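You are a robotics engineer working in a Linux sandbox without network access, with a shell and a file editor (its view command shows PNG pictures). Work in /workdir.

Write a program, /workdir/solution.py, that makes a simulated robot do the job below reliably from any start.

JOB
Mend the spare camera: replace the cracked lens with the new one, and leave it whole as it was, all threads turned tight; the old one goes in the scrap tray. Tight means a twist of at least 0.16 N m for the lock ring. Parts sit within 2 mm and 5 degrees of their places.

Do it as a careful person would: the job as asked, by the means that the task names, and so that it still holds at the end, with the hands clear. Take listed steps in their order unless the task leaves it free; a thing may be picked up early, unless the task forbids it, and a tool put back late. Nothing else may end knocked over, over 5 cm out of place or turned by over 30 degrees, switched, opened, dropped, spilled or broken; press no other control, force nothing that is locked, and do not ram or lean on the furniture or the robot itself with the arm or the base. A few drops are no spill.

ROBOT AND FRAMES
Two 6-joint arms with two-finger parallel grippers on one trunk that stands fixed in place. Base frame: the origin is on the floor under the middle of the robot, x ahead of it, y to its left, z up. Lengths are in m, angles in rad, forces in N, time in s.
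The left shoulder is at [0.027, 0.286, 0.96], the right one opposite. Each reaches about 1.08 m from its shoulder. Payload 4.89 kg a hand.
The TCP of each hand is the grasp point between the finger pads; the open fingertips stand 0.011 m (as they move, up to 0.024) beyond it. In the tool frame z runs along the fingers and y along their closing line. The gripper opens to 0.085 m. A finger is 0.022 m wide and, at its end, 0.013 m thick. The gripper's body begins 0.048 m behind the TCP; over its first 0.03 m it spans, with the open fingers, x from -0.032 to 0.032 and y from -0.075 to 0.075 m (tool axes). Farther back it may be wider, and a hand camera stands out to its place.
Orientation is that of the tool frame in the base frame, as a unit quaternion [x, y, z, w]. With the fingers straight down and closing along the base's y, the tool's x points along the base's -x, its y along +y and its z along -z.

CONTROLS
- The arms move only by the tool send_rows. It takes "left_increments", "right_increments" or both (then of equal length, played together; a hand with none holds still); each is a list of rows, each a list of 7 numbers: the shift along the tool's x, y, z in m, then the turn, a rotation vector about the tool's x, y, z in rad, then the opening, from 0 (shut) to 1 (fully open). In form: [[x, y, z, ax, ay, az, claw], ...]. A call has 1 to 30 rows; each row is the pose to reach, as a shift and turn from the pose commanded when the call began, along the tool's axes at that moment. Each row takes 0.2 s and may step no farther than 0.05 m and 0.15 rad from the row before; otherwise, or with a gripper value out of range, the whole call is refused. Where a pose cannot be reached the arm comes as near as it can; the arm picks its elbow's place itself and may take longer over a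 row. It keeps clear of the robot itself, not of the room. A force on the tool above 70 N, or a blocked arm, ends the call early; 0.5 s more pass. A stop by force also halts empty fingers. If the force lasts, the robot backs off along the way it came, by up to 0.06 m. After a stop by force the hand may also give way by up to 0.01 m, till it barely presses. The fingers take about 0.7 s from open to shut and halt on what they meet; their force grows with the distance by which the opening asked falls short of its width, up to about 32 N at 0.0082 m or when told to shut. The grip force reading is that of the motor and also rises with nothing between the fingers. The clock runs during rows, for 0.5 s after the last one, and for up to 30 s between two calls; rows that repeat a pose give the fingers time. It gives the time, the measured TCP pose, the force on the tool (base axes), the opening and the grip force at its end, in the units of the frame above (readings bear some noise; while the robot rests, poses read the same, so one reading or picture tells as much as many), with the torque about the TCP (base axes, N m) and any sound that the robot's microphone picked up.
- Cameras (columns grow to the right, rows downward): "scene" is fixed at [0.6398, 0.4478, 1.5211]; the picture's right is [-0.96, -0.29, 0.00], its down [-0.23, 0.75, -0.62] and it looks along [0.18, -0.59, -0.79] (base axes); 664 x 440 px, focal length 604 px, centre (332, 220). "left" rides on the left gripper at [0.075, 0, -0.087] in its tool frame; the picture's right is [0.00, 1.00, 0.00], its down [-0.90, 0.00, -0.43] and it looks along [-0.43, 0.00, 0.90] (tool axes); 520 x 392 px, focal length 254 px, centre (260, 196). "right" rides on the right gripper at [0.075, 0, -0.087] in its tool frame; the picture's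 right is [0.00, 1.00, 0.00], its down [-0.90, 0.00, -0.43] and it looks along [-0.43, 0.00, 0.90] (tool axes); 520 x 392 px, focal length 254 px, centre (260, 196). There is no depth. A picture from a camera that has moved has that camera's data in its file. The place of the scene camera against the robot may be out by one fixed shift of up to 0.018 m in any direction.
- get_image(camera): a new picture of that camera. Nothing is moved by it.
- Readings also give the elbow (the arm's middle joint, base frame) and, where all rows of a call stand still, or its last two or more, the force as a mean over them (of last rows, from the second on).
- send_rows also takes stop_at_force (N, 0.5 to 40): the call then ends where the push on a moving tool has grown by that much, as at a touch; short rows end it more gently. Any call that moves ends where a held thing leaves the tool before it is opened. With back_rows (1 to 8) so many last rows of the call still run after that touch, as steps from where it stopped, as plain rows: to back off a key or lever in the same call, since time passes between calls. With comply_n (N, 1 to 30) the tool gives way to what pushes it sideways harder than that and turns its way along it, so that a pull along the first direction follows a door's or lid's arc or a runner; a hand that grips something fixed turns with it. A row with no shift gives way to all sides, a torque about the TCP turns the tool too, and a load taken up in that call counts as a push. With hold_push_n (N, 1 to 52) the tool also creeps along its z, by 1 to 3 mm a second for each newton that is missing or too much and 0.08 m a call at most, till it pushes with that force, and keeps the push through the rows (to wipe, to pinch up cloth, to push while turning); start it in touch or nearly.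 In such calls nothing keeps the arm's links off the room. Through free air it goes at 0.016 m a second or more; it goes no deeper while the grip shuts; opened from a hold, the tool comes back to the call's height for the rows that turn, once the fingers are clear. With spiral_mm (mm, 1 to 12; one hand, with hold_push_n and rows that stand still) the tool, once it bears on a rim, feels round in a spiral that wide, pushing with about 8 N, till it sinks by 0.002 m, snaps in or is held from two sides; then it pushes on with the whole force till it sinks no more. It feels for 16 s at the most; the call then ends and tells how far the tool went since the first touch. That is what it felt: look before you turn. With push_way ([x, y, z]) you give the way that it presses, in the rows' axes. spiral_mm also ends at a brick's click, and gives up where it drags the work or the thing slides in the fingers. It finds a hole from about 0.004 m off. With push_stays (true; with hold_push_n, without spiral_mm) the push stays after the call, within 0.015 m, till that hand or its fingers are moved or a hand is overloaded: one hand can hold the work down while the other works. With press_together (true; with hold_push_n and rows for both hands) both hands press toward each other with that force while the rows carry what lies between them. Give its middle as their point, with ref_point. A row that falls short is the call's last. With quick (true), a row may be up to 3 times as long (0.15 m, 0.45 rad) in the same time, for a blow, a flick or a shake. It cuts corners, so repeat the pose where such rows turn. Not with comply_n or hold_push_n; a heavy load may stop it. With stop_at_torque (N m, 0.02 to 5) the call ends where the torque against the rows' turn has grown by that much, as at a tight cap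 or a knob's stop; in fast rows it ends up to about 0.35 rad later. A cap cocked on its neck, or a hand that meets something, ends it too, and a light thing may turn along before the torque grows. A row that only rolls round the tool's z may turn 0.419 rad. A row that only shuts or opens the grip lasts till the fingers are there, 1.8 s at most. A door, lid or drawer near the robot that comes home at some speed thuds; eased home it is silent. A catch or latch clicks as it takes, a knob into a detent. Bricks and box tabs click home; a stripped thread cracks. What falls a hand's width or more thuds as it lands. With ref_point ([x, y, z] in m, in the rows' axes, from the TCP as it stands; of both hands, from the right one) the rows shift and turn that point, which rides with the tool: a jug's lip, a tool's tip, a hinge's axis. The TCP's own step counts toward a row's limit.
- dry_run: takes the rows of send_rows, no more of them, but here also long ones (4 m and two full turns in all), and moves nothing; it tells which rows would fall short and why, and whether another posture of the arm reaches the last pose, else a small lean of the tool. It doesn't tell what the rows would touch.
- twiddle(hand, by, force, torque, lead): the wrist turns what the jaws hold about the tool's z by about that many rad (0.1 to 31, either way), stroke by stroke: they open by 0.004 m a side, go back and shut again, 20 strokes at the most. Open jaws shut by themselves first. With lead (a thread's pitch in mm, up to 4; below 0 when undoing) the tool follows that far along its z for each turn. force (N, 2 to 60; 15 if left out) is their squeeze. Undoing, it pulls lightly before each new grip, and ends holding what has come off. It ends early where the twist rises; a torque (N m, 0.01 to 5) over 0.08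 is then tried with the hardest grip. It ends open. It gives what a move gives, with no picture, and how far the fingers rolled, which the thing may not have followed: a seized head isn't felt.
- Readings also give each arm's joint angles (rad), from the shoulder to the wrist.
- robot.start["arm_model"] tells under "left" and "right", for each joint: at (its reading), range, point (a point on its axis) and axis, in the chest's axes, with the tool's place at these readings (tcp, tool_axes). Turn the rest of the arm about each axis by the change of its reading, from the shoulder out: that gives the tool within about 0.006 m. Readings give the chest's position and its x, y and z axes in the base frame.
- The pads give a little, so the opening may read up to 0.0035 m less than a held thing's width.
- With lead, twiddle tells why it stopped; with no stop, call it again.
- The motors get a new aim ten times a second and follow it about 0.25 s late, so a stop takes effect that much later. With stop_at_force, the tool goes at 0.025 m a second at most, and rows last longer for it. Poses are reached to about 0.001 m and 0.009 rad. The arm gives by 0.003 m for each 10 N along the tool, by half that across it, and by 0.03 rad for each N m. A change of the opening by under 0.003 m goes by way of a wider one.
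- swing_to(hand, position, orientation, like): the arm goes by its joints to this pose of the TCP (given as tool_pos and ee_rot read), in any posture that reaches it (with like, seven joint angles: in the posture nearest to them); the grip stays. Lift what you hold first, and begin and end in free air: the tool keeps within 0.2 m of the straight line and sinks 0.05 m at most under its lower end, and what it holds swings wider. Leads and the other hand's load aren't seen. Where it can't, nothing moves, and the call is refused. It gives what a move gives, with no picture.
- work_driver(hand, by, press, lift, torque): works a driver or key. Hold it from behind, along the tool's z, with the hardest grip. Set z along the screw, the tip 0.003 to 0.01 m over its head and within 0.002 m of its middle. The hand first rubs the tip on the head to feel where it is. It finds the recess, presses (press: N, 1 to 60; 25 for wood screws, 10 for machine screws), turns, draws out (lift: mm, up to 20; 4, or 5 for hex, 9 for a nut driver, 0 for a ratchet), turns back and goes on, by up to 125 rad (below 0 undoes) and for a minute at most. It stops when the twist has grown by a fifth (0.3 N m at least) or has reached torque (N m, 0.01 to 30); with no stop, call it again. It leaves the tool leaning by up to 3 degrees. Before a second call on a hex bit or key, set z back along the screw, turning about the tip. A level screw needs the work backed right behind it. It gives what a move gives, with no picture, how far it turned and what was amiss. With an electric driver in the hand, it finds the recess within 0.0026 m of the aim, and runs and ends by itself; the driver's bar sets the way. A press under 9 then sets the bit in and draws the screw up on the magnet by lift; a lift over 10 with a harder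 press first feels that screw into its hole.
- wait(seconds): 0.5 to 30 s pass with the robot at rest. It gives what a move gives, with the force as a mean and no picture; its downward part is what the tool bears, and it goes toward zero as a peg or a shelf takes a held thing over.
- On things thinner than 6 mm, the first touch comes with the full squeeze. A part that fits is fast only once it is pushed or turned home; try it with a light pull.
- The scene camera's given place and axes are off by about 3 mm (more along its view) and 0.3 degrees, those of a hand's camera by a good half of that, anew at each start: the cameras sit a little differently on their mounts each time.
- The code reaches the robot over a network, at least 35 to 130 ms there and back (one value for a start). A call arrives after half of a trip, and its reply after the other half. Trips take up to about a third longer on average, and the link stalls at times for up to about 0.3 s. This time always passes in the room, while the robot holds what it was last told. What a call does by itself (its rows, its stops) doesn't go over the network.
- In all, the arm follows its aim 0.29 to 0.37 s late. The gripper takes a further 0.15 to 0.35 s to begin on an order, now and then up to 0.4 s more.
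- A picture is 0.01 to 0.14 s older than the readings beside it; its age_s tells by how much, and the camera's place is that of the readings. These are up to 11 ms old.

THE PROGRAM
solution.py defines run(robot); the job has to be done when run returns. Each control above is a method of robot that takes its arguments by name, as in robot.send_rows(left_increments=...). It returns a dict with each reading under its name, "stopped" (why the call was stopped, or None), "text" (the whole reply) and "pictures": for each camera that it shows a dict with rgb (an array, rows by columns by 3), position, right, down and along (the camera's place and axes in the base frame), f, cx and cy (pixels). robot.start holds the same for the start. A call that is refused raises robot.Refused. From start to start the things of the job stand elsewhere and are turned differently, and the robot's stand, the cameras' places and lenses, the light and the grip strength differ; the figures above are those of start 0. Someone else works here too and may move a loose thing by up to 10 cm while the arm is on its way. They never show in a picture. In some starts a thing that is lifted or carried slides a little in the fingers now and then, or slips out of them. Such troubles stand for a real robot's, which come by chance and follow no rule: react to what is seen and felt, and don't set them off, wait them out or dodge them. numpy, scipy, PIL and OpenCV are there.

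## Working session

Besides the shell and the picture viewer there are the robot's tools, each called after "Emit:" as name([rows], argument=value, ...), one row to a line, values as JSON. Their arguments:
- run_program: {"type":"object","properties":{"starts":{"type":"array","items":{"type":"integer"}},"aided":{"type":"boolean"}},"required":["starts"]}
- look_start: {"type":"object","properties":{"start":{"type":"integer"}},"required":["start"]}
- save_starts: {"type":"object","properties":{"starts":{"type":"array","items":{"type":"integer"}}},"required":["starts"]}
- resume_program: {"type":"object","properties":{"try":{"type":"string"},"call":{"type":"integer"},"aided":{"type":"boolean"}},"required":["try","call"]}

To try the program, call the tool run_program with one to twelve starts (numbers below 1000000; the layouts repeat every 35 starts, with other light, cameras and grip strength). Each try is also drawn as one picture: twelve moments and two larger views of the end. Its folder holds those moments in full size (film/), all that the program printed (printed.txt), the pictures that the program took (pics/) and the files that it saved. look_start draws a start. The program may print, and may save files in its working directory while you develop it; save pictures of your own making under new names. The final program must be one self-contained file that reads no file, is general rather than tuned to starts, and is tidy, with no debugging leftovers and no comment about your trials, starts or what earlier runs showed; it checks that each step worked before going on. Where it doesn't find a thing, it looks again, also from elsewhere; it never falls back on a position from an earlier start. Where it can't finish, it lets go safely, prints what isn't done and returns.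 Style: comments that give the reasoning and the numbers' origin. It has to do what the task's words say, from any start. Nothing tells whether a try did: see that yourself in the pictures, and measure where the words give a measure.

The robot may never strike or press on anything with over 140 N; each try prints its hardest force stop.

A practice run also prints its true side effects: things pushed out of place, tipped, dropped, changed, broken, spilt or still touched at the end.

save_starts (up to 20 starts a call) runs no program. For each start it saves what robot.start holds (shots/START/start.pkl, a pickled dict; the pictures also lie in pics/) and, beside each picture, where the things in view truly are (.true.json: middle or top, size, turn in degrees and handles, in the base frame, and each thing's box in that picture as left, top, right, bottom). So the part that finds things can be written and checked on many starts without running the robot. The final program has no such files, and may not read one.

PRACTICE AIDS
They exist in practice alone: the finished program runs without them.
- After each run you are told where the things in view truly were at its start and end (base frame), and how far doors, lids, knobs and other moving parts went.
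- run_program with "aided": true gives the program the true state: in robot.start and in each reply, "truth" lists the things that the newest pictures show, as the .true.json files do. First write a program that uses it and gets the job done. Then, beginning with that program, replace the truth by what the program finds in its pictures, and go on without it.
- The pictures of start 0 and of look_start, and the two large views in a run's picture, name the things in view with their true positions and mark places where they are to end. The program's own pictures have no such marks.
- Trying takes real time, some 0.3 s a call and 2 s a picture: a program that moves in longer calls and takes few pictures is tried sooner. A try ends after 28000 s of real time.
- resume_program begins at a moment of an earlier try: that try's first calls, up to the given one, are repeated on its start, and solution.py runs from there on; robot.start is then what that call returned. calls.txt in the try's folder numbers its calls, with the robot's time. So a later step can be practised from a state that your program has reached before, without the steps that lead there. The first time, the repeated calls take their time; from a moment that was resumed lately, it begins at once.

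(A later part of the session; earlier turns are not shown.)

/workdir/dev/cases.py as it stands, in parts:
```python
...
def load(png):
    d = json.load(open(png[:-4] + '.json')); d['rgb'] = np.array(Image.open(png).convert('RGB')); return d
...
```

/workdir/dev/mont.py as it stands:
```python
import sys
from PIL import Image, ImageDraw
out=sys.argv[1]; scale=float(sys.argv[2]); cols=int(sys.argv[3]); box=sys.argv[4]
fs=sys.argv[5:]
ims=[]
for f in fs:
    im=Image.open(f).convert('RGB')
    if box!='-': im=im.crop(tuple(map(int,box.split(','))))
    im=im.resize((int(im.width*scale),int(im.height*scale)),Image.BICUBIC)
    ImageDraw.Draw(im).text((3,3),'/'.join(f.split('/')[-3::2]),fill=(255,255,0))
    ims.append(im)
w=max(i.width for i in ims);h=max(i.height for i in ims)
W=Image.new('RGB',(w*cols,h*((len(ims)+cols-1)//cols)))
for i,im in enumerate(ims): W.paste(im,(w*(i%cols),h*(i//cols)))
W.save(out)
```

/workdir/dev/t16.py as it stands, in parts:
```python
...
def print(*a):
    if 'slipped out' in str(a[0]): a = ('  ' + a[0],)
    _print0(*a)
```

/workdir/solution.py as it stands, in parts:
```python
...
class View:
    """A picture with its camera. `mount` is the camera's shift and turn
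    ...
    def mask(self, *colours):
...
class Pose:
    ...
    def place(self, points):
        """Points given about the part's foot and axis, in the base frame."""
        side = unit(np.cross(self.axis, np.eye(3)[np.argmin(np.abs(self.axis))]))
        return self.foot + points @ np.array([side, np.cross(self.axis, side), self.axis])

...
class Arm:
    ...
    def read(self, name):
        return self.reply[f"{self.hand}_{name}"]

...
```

Emit:
run_program(starts=[2135,2136,2137,2138,2139,2140,2141,2142,2143,2144,2145,2146])

```text
start 2135: the program ran to its end; ended at 456 s after 150 calls; force stops 0; side effects: none; picture: runs/039_start2135/film.png
truly, at the start (base frame, m): new lens middle [0.852, -0.151, 0.764], turned 141.0 degrees; lens hood middle [0.88, -0.04, 0.809], turned -90.0 degrees; lock ring middle [0.88, -0.04, 0.799], turned -90.0 degrees; cracked lens middle [0.88, -0.04, 0.797], turned -90.0 degrees; scrap tray top [0.91, 0.13, 0.754], turned -90.0 degrees
truly, at the end (base frame, m): new lens middle [0.88, -0.04, 0.797], turned 107.0 degrees; lens hood middle [0.88, -0.04, 0.809], turned -91.0 degrees; lock ring middle [0.88, -0.04, 0.799], turned -91.0 degrees; cracked lens middle [0.907, 0.131, 0.768], turned -68.0 degrees; scrap tray top [0.91, 0.13, 0.754], turned -90.0 degrees
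Done: find the camera, the tray and the new lens
Done: take off the lock ring
Done: take off the hood
Done: take out the cracked lens
Done: put in the new lens
Done: put the hood back
Done: put the lock ring back
Done: tighten the lock ring
Done: see that the cracked lens is in the tray

start 2136: the program ran to its end; ended at 467 s after 151 calls; force stops 0; side effects: none; picture: runs/039_start2136/film.png
truly, at the start (base frame, m): new lens middle [0.859, -0.168, 0.764], turned 128.0 degrees; lens hood middle [0.88, -0.04, 0.809], turned -90.0 degrees; lock ring middle [0.88, -0.04, 0.799], turned -90.0 degrees; cracked lens middle [0.88, -0.04, 0.797], turned -90.0 degrees; scrap tray top [0.91, 0.13, 0.754], turned -90.0 degrees
truly, at the end (base frame, m): new lens middle [0.88, -0.04, 0.797], turned 128.0 degrees; lens hood middle [0.88, -0.04, 0.809], turned -85.0 degrees; lock ring middle [0.88, -0.04, 0.799], turned -113.0 degrees; cracked lens middle [0.91, 0.132, 0.768], turned -68.0 degrees; scrap tray top [0.91, 0.13, 0.754], turned -90.0 degrees
Done: find the camera, the tray and the new lens
Done: take off the lock ring
Done: take off the hood
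Done: take out the cracked lens
Done: put in the new lens
Done: put the hood back
Done: put the lock ring back
Done: tighten the lock ring
Done: see that the cracked lens is in the tray

start 2137: the program ran to its end; ended at 471 s after 155 calls; force stops 0; side effects: none; picture: runs/039_start2137/film.png
truly, at the start (base frame, m): new lens middle [0.78, -0.104, 0.764], turned 31.0 degrees; lens hood middle [0.83, 0.01, 0.809], turned -90.0 degrees; lock ring middle [0.83, 0.01, 0.799], turned -90.0 degrees; cracked lens middle [0.83, 0.01, 0.797], turned -90.0 degrees; scrap tray top [0.86, 0.18, 0.754], turned -90.0 degrees
truly, at the end (base frame, m): new lens middle [0.83, 0.01, 0.797], turned 13.0 degrees; lens hood middle [0.83, 0.01, 0.809], turned -90.0 degrees; lock ring middle [0.83, 0.01, 0.799], turned -96.0 degrees; cracked lens middle [0.862, 0.183, 0.768], turned -89.0 degrees; scrap tray top [0.86, 0.18, 0.754], turned -90.0 degrees
Done: find the camera, the tray and the new lens
Done: take off the lock ring
Done: take off the hood
Done: take out the cracked lens
Done: put in the new lens
Done: put the hood back
Done: put the lock ring back
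Done: tighten the lock ring
Done: see that the cracked lens is in the tray

start 2138: the program ran to its end; ended at 443 s after 147 calls; force stops 0; side effects: none; picture: runs/039_start2138/film.png
truly, at the start (base frame, m): new lens middle [0.825, -0.204, 0.764], turned 8.0 degrees; lens hood middle [0.88, -0.09, 0.809], turned -90.0 degrees; lock ring middle [0.88, -0.09, 0.799], turned -90.0 degrees; cracked lens middle [0.88, -0.09, 0.797], turned -90.0 degrees; scrap tray top [0.91, 0.08, 0.754], turned -90.0 degrees; scrap tray middle [0.91, 0.08, 0.761], turned -90.0 degrees
truly, at the end (base frame, m): new lens middle [0.88, -0.09, 0.797], turned 0.0 degrees; lens hood middle [0.88, -0.09, 0.809], turned -98.0 degrees; lock ring middle [0.88, -0.09, 0.799], turned -91.0 degrees; cracked lens middle [0.912, 0.082, 0.768], turned -86.0 degrees; scrap tray top [0.91, 0.08, 0.754], turned -90.0 degrees
Done: find the camera, the tray and the new lens
Done: take off the lock ring
Done: take off the hood
Done: take out the cracked lens
Done: put in the new lens
Done: put the hood back
Done: put the lock ring back
Done: tighten the lock ring
Done: see that the cracked lens is in the tray

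start 2139: the program ran to its end; ended at 614 s after 242 calls; force stops 0; side effects: none; picture: runs/039_start2139/film.png
truly, at the start (base frame, m): new lens middle [0.724, -0.151, 0.764], turned -165.0 degrees; lens hood middle [0.73, -0.04, 0.809], turned -90.0 degrees; lock ring middle [0.73, -0.04, 0.799], turned -90.0 degrees; cracked lens middle [0.73, -0.04, 0.797], turned -90.0 degrees; scrap tray top [0.76, 0.13, 0.754], turned -90.0 degrees; scrap tray middle [0.76, 0.13, 0.761], turned -90.0 degrees
truly, at the end (base frame, m): new lens middle [0.73, -0.041, 0.797], turned -140.0 degrees; lens hood middle [0.73, -0.04, 0.809], turned -107.0 degrees; lock ring middle [0.73, -0.04, 0.799], turned -97.0 degrees; cracked lens middle [0.761, 0.13, 0.768], turned -90.0 degrees; scrap tray top [0.76, 0.13, 0.754], turned -90.0 degrees
Done: find the camera, the tray and the new lens
Done: take off the lock ring
Done: take off the hood
Done: take out the cracked lens
Done: put in the new lens
Done: put the hood back
Done: put the lock ring back
Done: tighten the lock ring
Done: see that the cracked lens is in the tray

start 2140: the program ran to its end; ended at 466 s after 161 calls; force stops 0; side effects: none; picture: runs/039_start2140/film.png
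truly, at the start (base frame, m): new lens middle [0.84, -0.259, 0.764], turned -92.0 degrees; lens hood middle [0.78, -0.09, 0.809], turned -90.0 degrees; lock ring middle [0.78, -0.09, 0.799], turned -90.0 degrees; cracked lens middle [0.78, -0.09, 0.797], turned -90.0 degrees; scrap tray top [0.728, -0.241, 0.754], turned 77.0 degrees; scrap tray middle [0.728, -0.241, 0.761], turned 77.0 degrees
truly, at the end (base frame, m): new lens middle [0.78, -0.091, 0.797], turned -86.0 degrees; lens hood middle [0.78, -0.09, 0.809], turned -106.0 degrees; lock ring middle [0.78, -0.09, 0.799], turned -104.0 degrees; cracked lens middle [0.732, -0.242, 0.768], turned -108.0 degrees; scrap tray top [0.728, -0.241, 0.754], turned 77.0 degrees; scrap tray middle [0.728, -0.241, 0.761], turned 77.0 degrees
Done: find the camera, the tray and the new lens
Done: take off the lock ring
Done: take off the hood
Done: take out the cracked lens
Done: put in the new lens
Done: put the hood back
Done: put the lock ring back
Done: tighten the lock ring
Done: see that the cracked lens is in the tray

start 2141: the program ran to its end; ended at 443 s after 147 calls; force stops 0; side effects: none; picture: runs/039_start2141/film.png
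truly, at the start (base frame, m): new lens middle [0.927, -0.235, 0.764], turned -6.0 degrees; lens hood middle [0.88, -0.14, 0.809], turned -90.0 degrees; lock ring middle [0.88, -0.14, 0.799], turned -90.0 degrees; cracked lens middle [0.88, -0.14, 0.797], turned -90.0 degrees; scrap tray top [0.91, 0.03, 0.754], turned -90.0 degrees
truly, at the end (base frame, m): new lens middle [0.88, -0.141, 0.797], turned 19.0 degrees; lens hood middle [0.88, -0.141, 0.809], turned -91.0 degrees; lock ring middle [0.88, -0.14, 0.799], turned -90.0 degrees; cracked lens middle [0.911, 0.032, 0.768], turned -95.0 degrees; scrap tray top [0.91, 0.03, 0.754], turned -90.0 degrees
Done: find the camera, the tray and the new lens
Done: take off the lock ring
Done: take off the hood
Done: take out the cracked lens
Done: put in the new lens
Done: put the hood back
Done: put the lock ring back
Done: tighten the lock ring
Done: see that the cracked lens is in the tray

start 2142: the program ran to its end; ended at 453 s after 146 calls; force stops 0; side effects: none; picture: runs/039_start2142/film.png
truly, at the start (base frame, m): new lens middle [0.817, -0.261, 0.764], turned -29.0 degrees; lens hood middle [0.88, -0.14, 0.809], turned -90.0 degrees; lock ring middle [0.88, -0.14, 0.799], turned -90.0 degrees; cracked lens middle [0.88, -0.14, 0.797], turned -90.0 degrees; scrap tray top [0.792, -0.097, 0.757], turned 32.0 degrees
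truly, at the end (base frame, m): new lens middle [0.88, -0.14, 0.797], turned -27.0 degrees; lens hood middle [0.88, -0.14, 0.809], turned -90.0 degrees; lock ring middle [0.88, -0.14, 0.799], turned -87.0 degrees; cracked lens middle [0.794, -0.097, 0.771], turned -147.0 degrees; scrap tray top [0.792, -0.097, 0.757], turned 32.0 degrees
Done: find the camera, the tray and the new lens
Done: take off the lock ring
Done: take off the hood
Done: take out the cracked lens
Done: put in the new lens
Done: put the hood back
Done: put the lock ring back
Done: tighten the lock ring
Done: see that the cracked lens is in the tray

start 2143: the program ran to its end; ended at 572 s after 206 calls; force stops 0; side effects: none; picture: runs/039_start2143/film.png
truly, at the start (base frame, m): new lens middle [0.91, -0.361, 0.764], turned -161.0 degrees; lens hood middle [0.88, -0.14, 0.809], turned -90.0 degrees; lock ring middle [0.88, -0.14, 0.799], turned -90.0 degrees; cracked lens middle [0.88, -0.14, 0.797], turned -90.0 degrees; scrap tray top [0.853, -0.262, 0.754], turned 34.0 degrees
truly, at the end (base frame, m): new lens middle [0.88, -0.14, 0.797], turned -147.0 degrees; lens hood middle [0.88, -0.14, 0.809], turned -83.0 degrees; lock ring middle [0.88, -0.14, 0.799], turned -100.0 degrees; cracked lens middle [0.855, -0.261, 0.768], turned -147.0 degrees; scrap tray top [0.853, -0.262, 0.754], turned 33.0 degrees
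Done: find the camera, the tray and the new lens
Done: take off the lock ring
Done: take off the hood
Done: take out the cracked lens
Done: put in the new lens
Done: put the hood back
Done: put the lock ring back
Done: tighten the lock ring
Done: see that the cracked lens is in the tray

start 2144: the program ran to its end; ended at 455 s after 148 calls; force stops 0; side effects: none; picture: runs/039_start2144/film.png
truly, at the start (base frame, m): new lens middle [0.829, -0.043, 0.764], turned -114.0 degrees; lens hood middle [0.73, 0.01, 0.809], turned -90.0 degrees; lock ring middle [0.73, 0.01, 0.799], turned -90.0 degrees; cracked lens middle [0.73, 0.01, 0.797], turned -90.0 degrees; scrap tray top [0.667, -0.109, 0.754], turned 104.0 degrees; scrap tray middle [0.667, -0.109, 0.761], turned 104.0 degrees
truly, at the end (base frame, m): new lens middle [0.73, 0.01, 0.797], turned -107.0 degrees; lens hood middle [0.73, 0.01, 0.809], turned -101.0 degrees; lock ring middle [0.73, 0.01, 0.799], turned -99.0 degrees; cracked lens middle [0.668, -0.109, 0.768], turned -80.0 degrees; scrap tray top [0.667, -0.109, 0.754], turned 104.0 degrees; scrap tray middle [0.667, -0.109, 0.761], turned 104.0 degrees
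Done: find the camera, the tray and the new lens
Done: take off the lock ring
Done: take off the hood
Done: take out the cracked lens
Done: put in the new lens
Done: put the hood back
Done: put the lock ring back
Done: tighten the lock ring
Done: see that the cracked lens is in the tray

start 2145: the program ran to its end; ended at 513 s after 176 calls; force stops 0; side effects: none; picture: runs/039_start2145/film.png
truly, at the start (base frame, m): new lens middle [0.888, -0.249, 0.764], turned -157.0 degrees; lens hood middle [0.83, -0.04, 0.809], turned -90.0 degrees; lock ring middle [0.83, -0.04, 0.799], turned -90.0 degrees; cracked lens middle [0.83, -0.04, 0.797], turned -90.0 degrees; scrap tray top [0.86, 0.13, 0.754], turned -90.0 degrees; scrap tray middle [0.86, 0.13, 0.761], turned -90.0 degrees
truly, at the end (base frame, m): new lens middle [0.83, -0.04, 0.797], turned -131.0 degrees; lens hood middle [0.83, -0.04, 0.809], turned -101.0 degrees; lock ring middle [0.83, -0.04, 0.799], turned -90.0 degrees; cracked lens middle [0.861, 0.131, 0.768], turned -91.0 degrees; scrap tray top [0.86, 0.13, 0.754], turned -90.0 degrees
Done: find the camera, the tray and the new lens
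Done: take off the lock ring
Done: take off the hood
Done: take out the cracked lens
Done: put in the new lens
Done: put the hood back
Done: put the lock ring back
Done: tighten the lock ring
Done: see that the cracked lens is in the tray

start 2146: the program ran to its end; ended at 441 s after 146 calls; force stops 0; side effects: none; picture: runs/039_start2146/film.png
truly, at the start (base frame, m): new lens middle [0.844, -0.249, 0.764], turned 152.0 degrees; lens hood middle [0.78, -0.09, 0.809], turned -90.0 degrees; lock ring middle [0.78, -0.09, 0.799], turned -90.0 degrees; cracked lens middle [0.78, -0.09, 0.797], turned -90.0 degrees; scrap tray top [0.81, 0.08, 0.754], turned -90.0 degrees; scrap tray middle [0.81, 0.08, 0.761], turned -90.0 degrees; computer mouse middle [0.97, -0.265, 0.769], turned -82.0 degrees
truly, at the end (base frame, m): new lens middle [0.78, -0.09, 0.797], turned 154.0 degrees; lens hood middle [0.78, -0.09, 0.809], turned -89.0 degrees; lock ring middle [0.78, -0.09, 0.799], turned -87.0 degrees; cracked lens middle [0.81, 0.081, 0.768], turned -96.0 degrees; scrap tray top [0.81, 0.08, 0.754], turned -90.0 degrees
Done: find the camera, the tray and the new lens
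Done: take off the lock ring
Done: take off the hood
Done: take out the cracked lens
Done: put in the new lens
Done: put the hood back
Done: put the lock ring back
Done: tighten the lock ring
Done: see that the cracked lens is in the tray
```

```bash
cd /workdir && ls runs/039_start2139/pics/*.png | wc -l; python3 dev/mont.py /tmp/a.png 0.35 7 - $(ls runs/039_start2139/pics/*_right.png runs/039_start2139/pics/*_left.png | sort | tail -n +22); ls runs/039_start2143/pics/*.png | wc -l; python3 dev/mont.py /tmp/b.png 0.35 7 - $(ls runs/039_start2143/pics/*_right.png runs/039_start2143/pics/*_left.png | sort | tail -n +17)
```

```text
70
56
```

View /tmp/a.png

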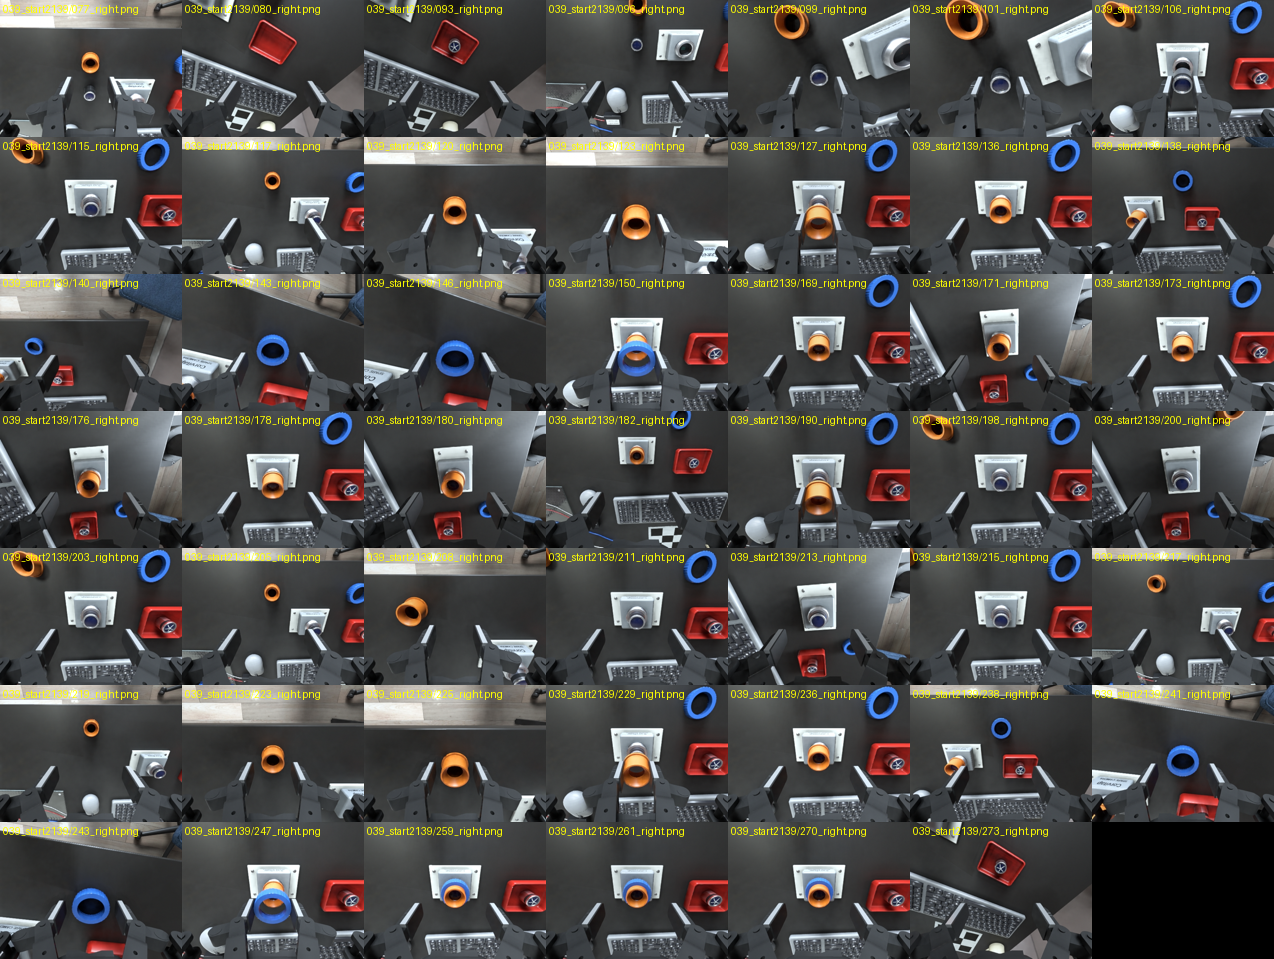

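View /tmp/b.png

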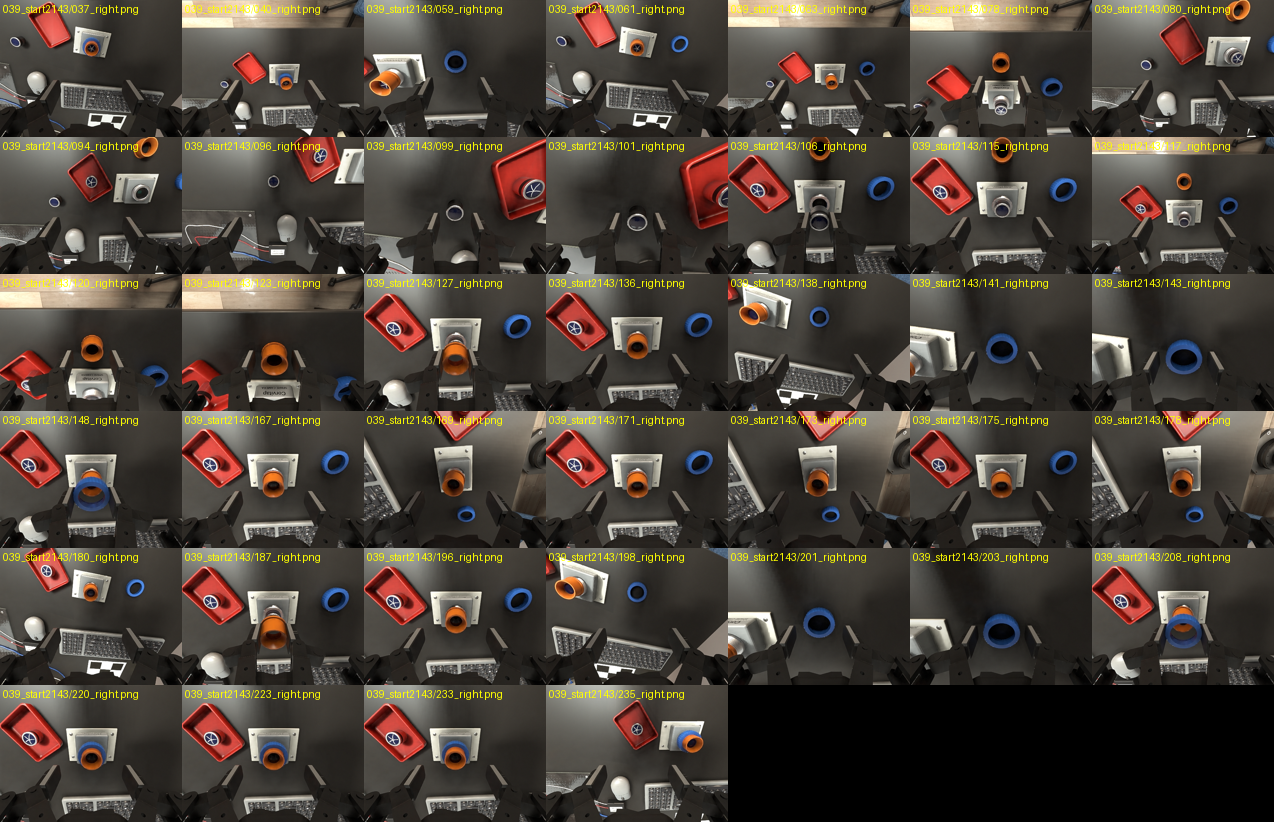

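```bash
cd /workdir && python3 - <<'EOF'
import glob,json,re,numpy as np,sys
from PIL import Image
sys.path.insert(0,'.')
import solution as S
for d in sorted(glob.glob('runs/037_start*')+glob.glob('runs/038_start*')+glob.glob('runs/039_start*')):
    counts={'blue':0,'orange':0}
    for f in sorted(glob.glob(d+'/pics/*_right.png')+glob.glob(d+'/pics/*_left.png')):
        j=json.load(open(f[:-3]+'json')); j['rgb']=np.array(Image.open(f).convert('RGB'))
        v=S.View(j)
        if abs(v.place[2]-0.947)>0.015: continue          # travel height only
        for c in counts:
            if v.mask(c)[255:300,215:305].sum()>600: counts[c]+=1   # the part between the fingers
    calls=open(d+'/calls.txt').read()
    if counts!={'blue':1,'orange':1} or 'wait' in calls or calls.count('twiddle')>4:
        print(d,counts,'waits',calls.count('wait'),'twiddles',calls.count('twiddle'))
EOF
echo; grep -L "Done: see that" runs/03[789]_start*/printed.txt; grep -l -i "slipped\|Stopped" runs/03[789]_start*/printed.txt; md5sum solution.py runs/03[789]_start*/solution.py | cut -d' ' -f1 | sort | uniq -c; rm -rf __pycache__; grep -c "DEV\|truth\|open(" solution.py
```

```text
runs/039_start2139 {'blue': 2, 'orange': 3} waits 0 twiddles 4
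runs/039_start2140 {'blue': 2, 'orange': 1} waits 0 twiddles 4
runs/039_start2143 {'blue': 5, 'orange': 2} waits 0 twiddles 4
runs/039_start2144 {'blue': 2, 'orange': 1} waits 0 twiddles 4

     36 6daeff6d7eb3dccc6689ded6a924f732
0
```

View /workdir/runs/039_start2145/film.png

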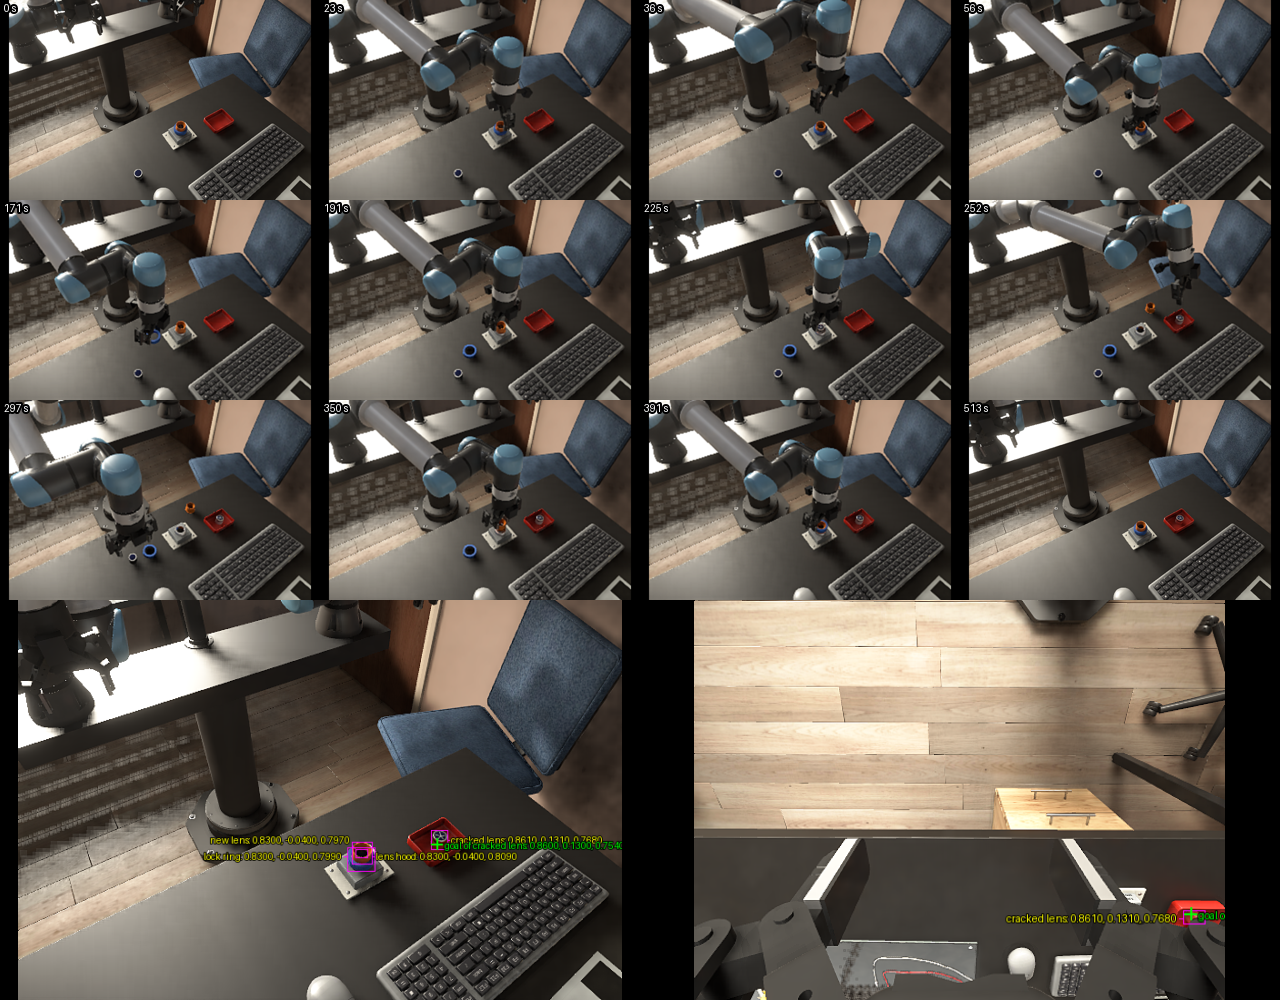

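```bash
cd /workdir && python3 dev/mont.py /tmp/a.png 0.3 8 - $(ls runs/039_start2140/pics/*_right.png | sort | tail -n 24) $(ls runs/039_start2144/pics/*_right.png | sort | tail -n 24)
```

```text
(no output)
```

View /tmp/a.png

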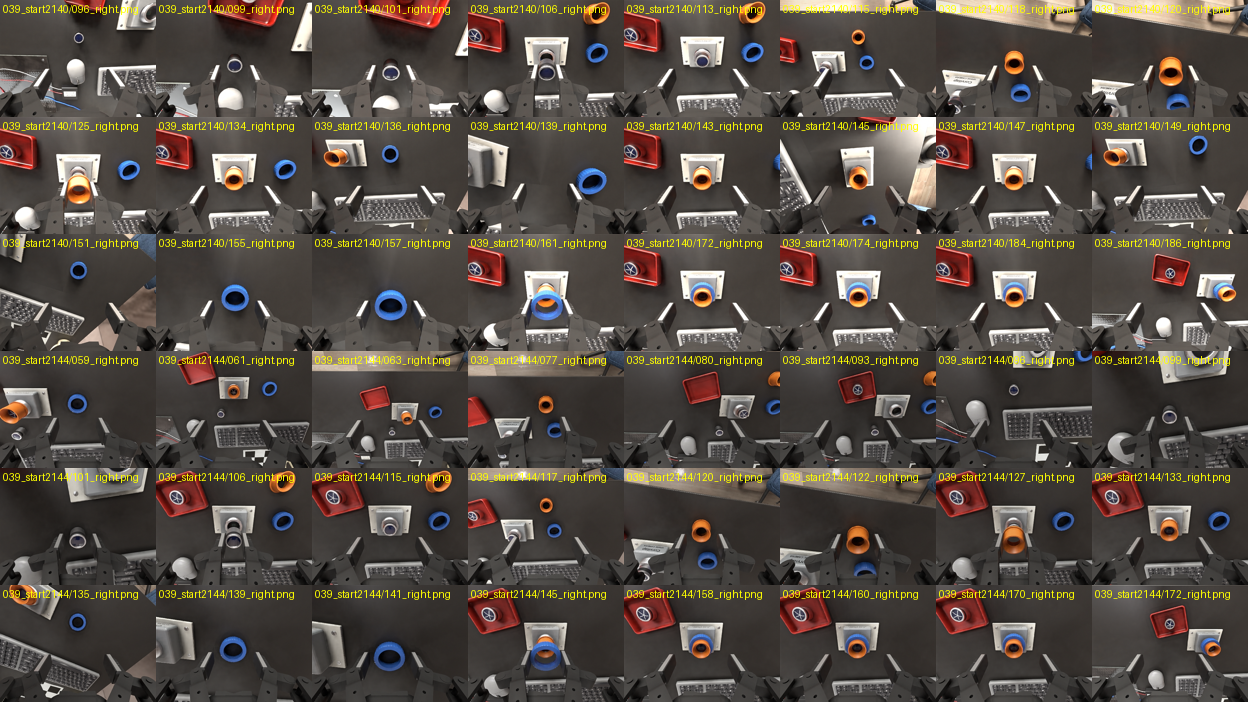

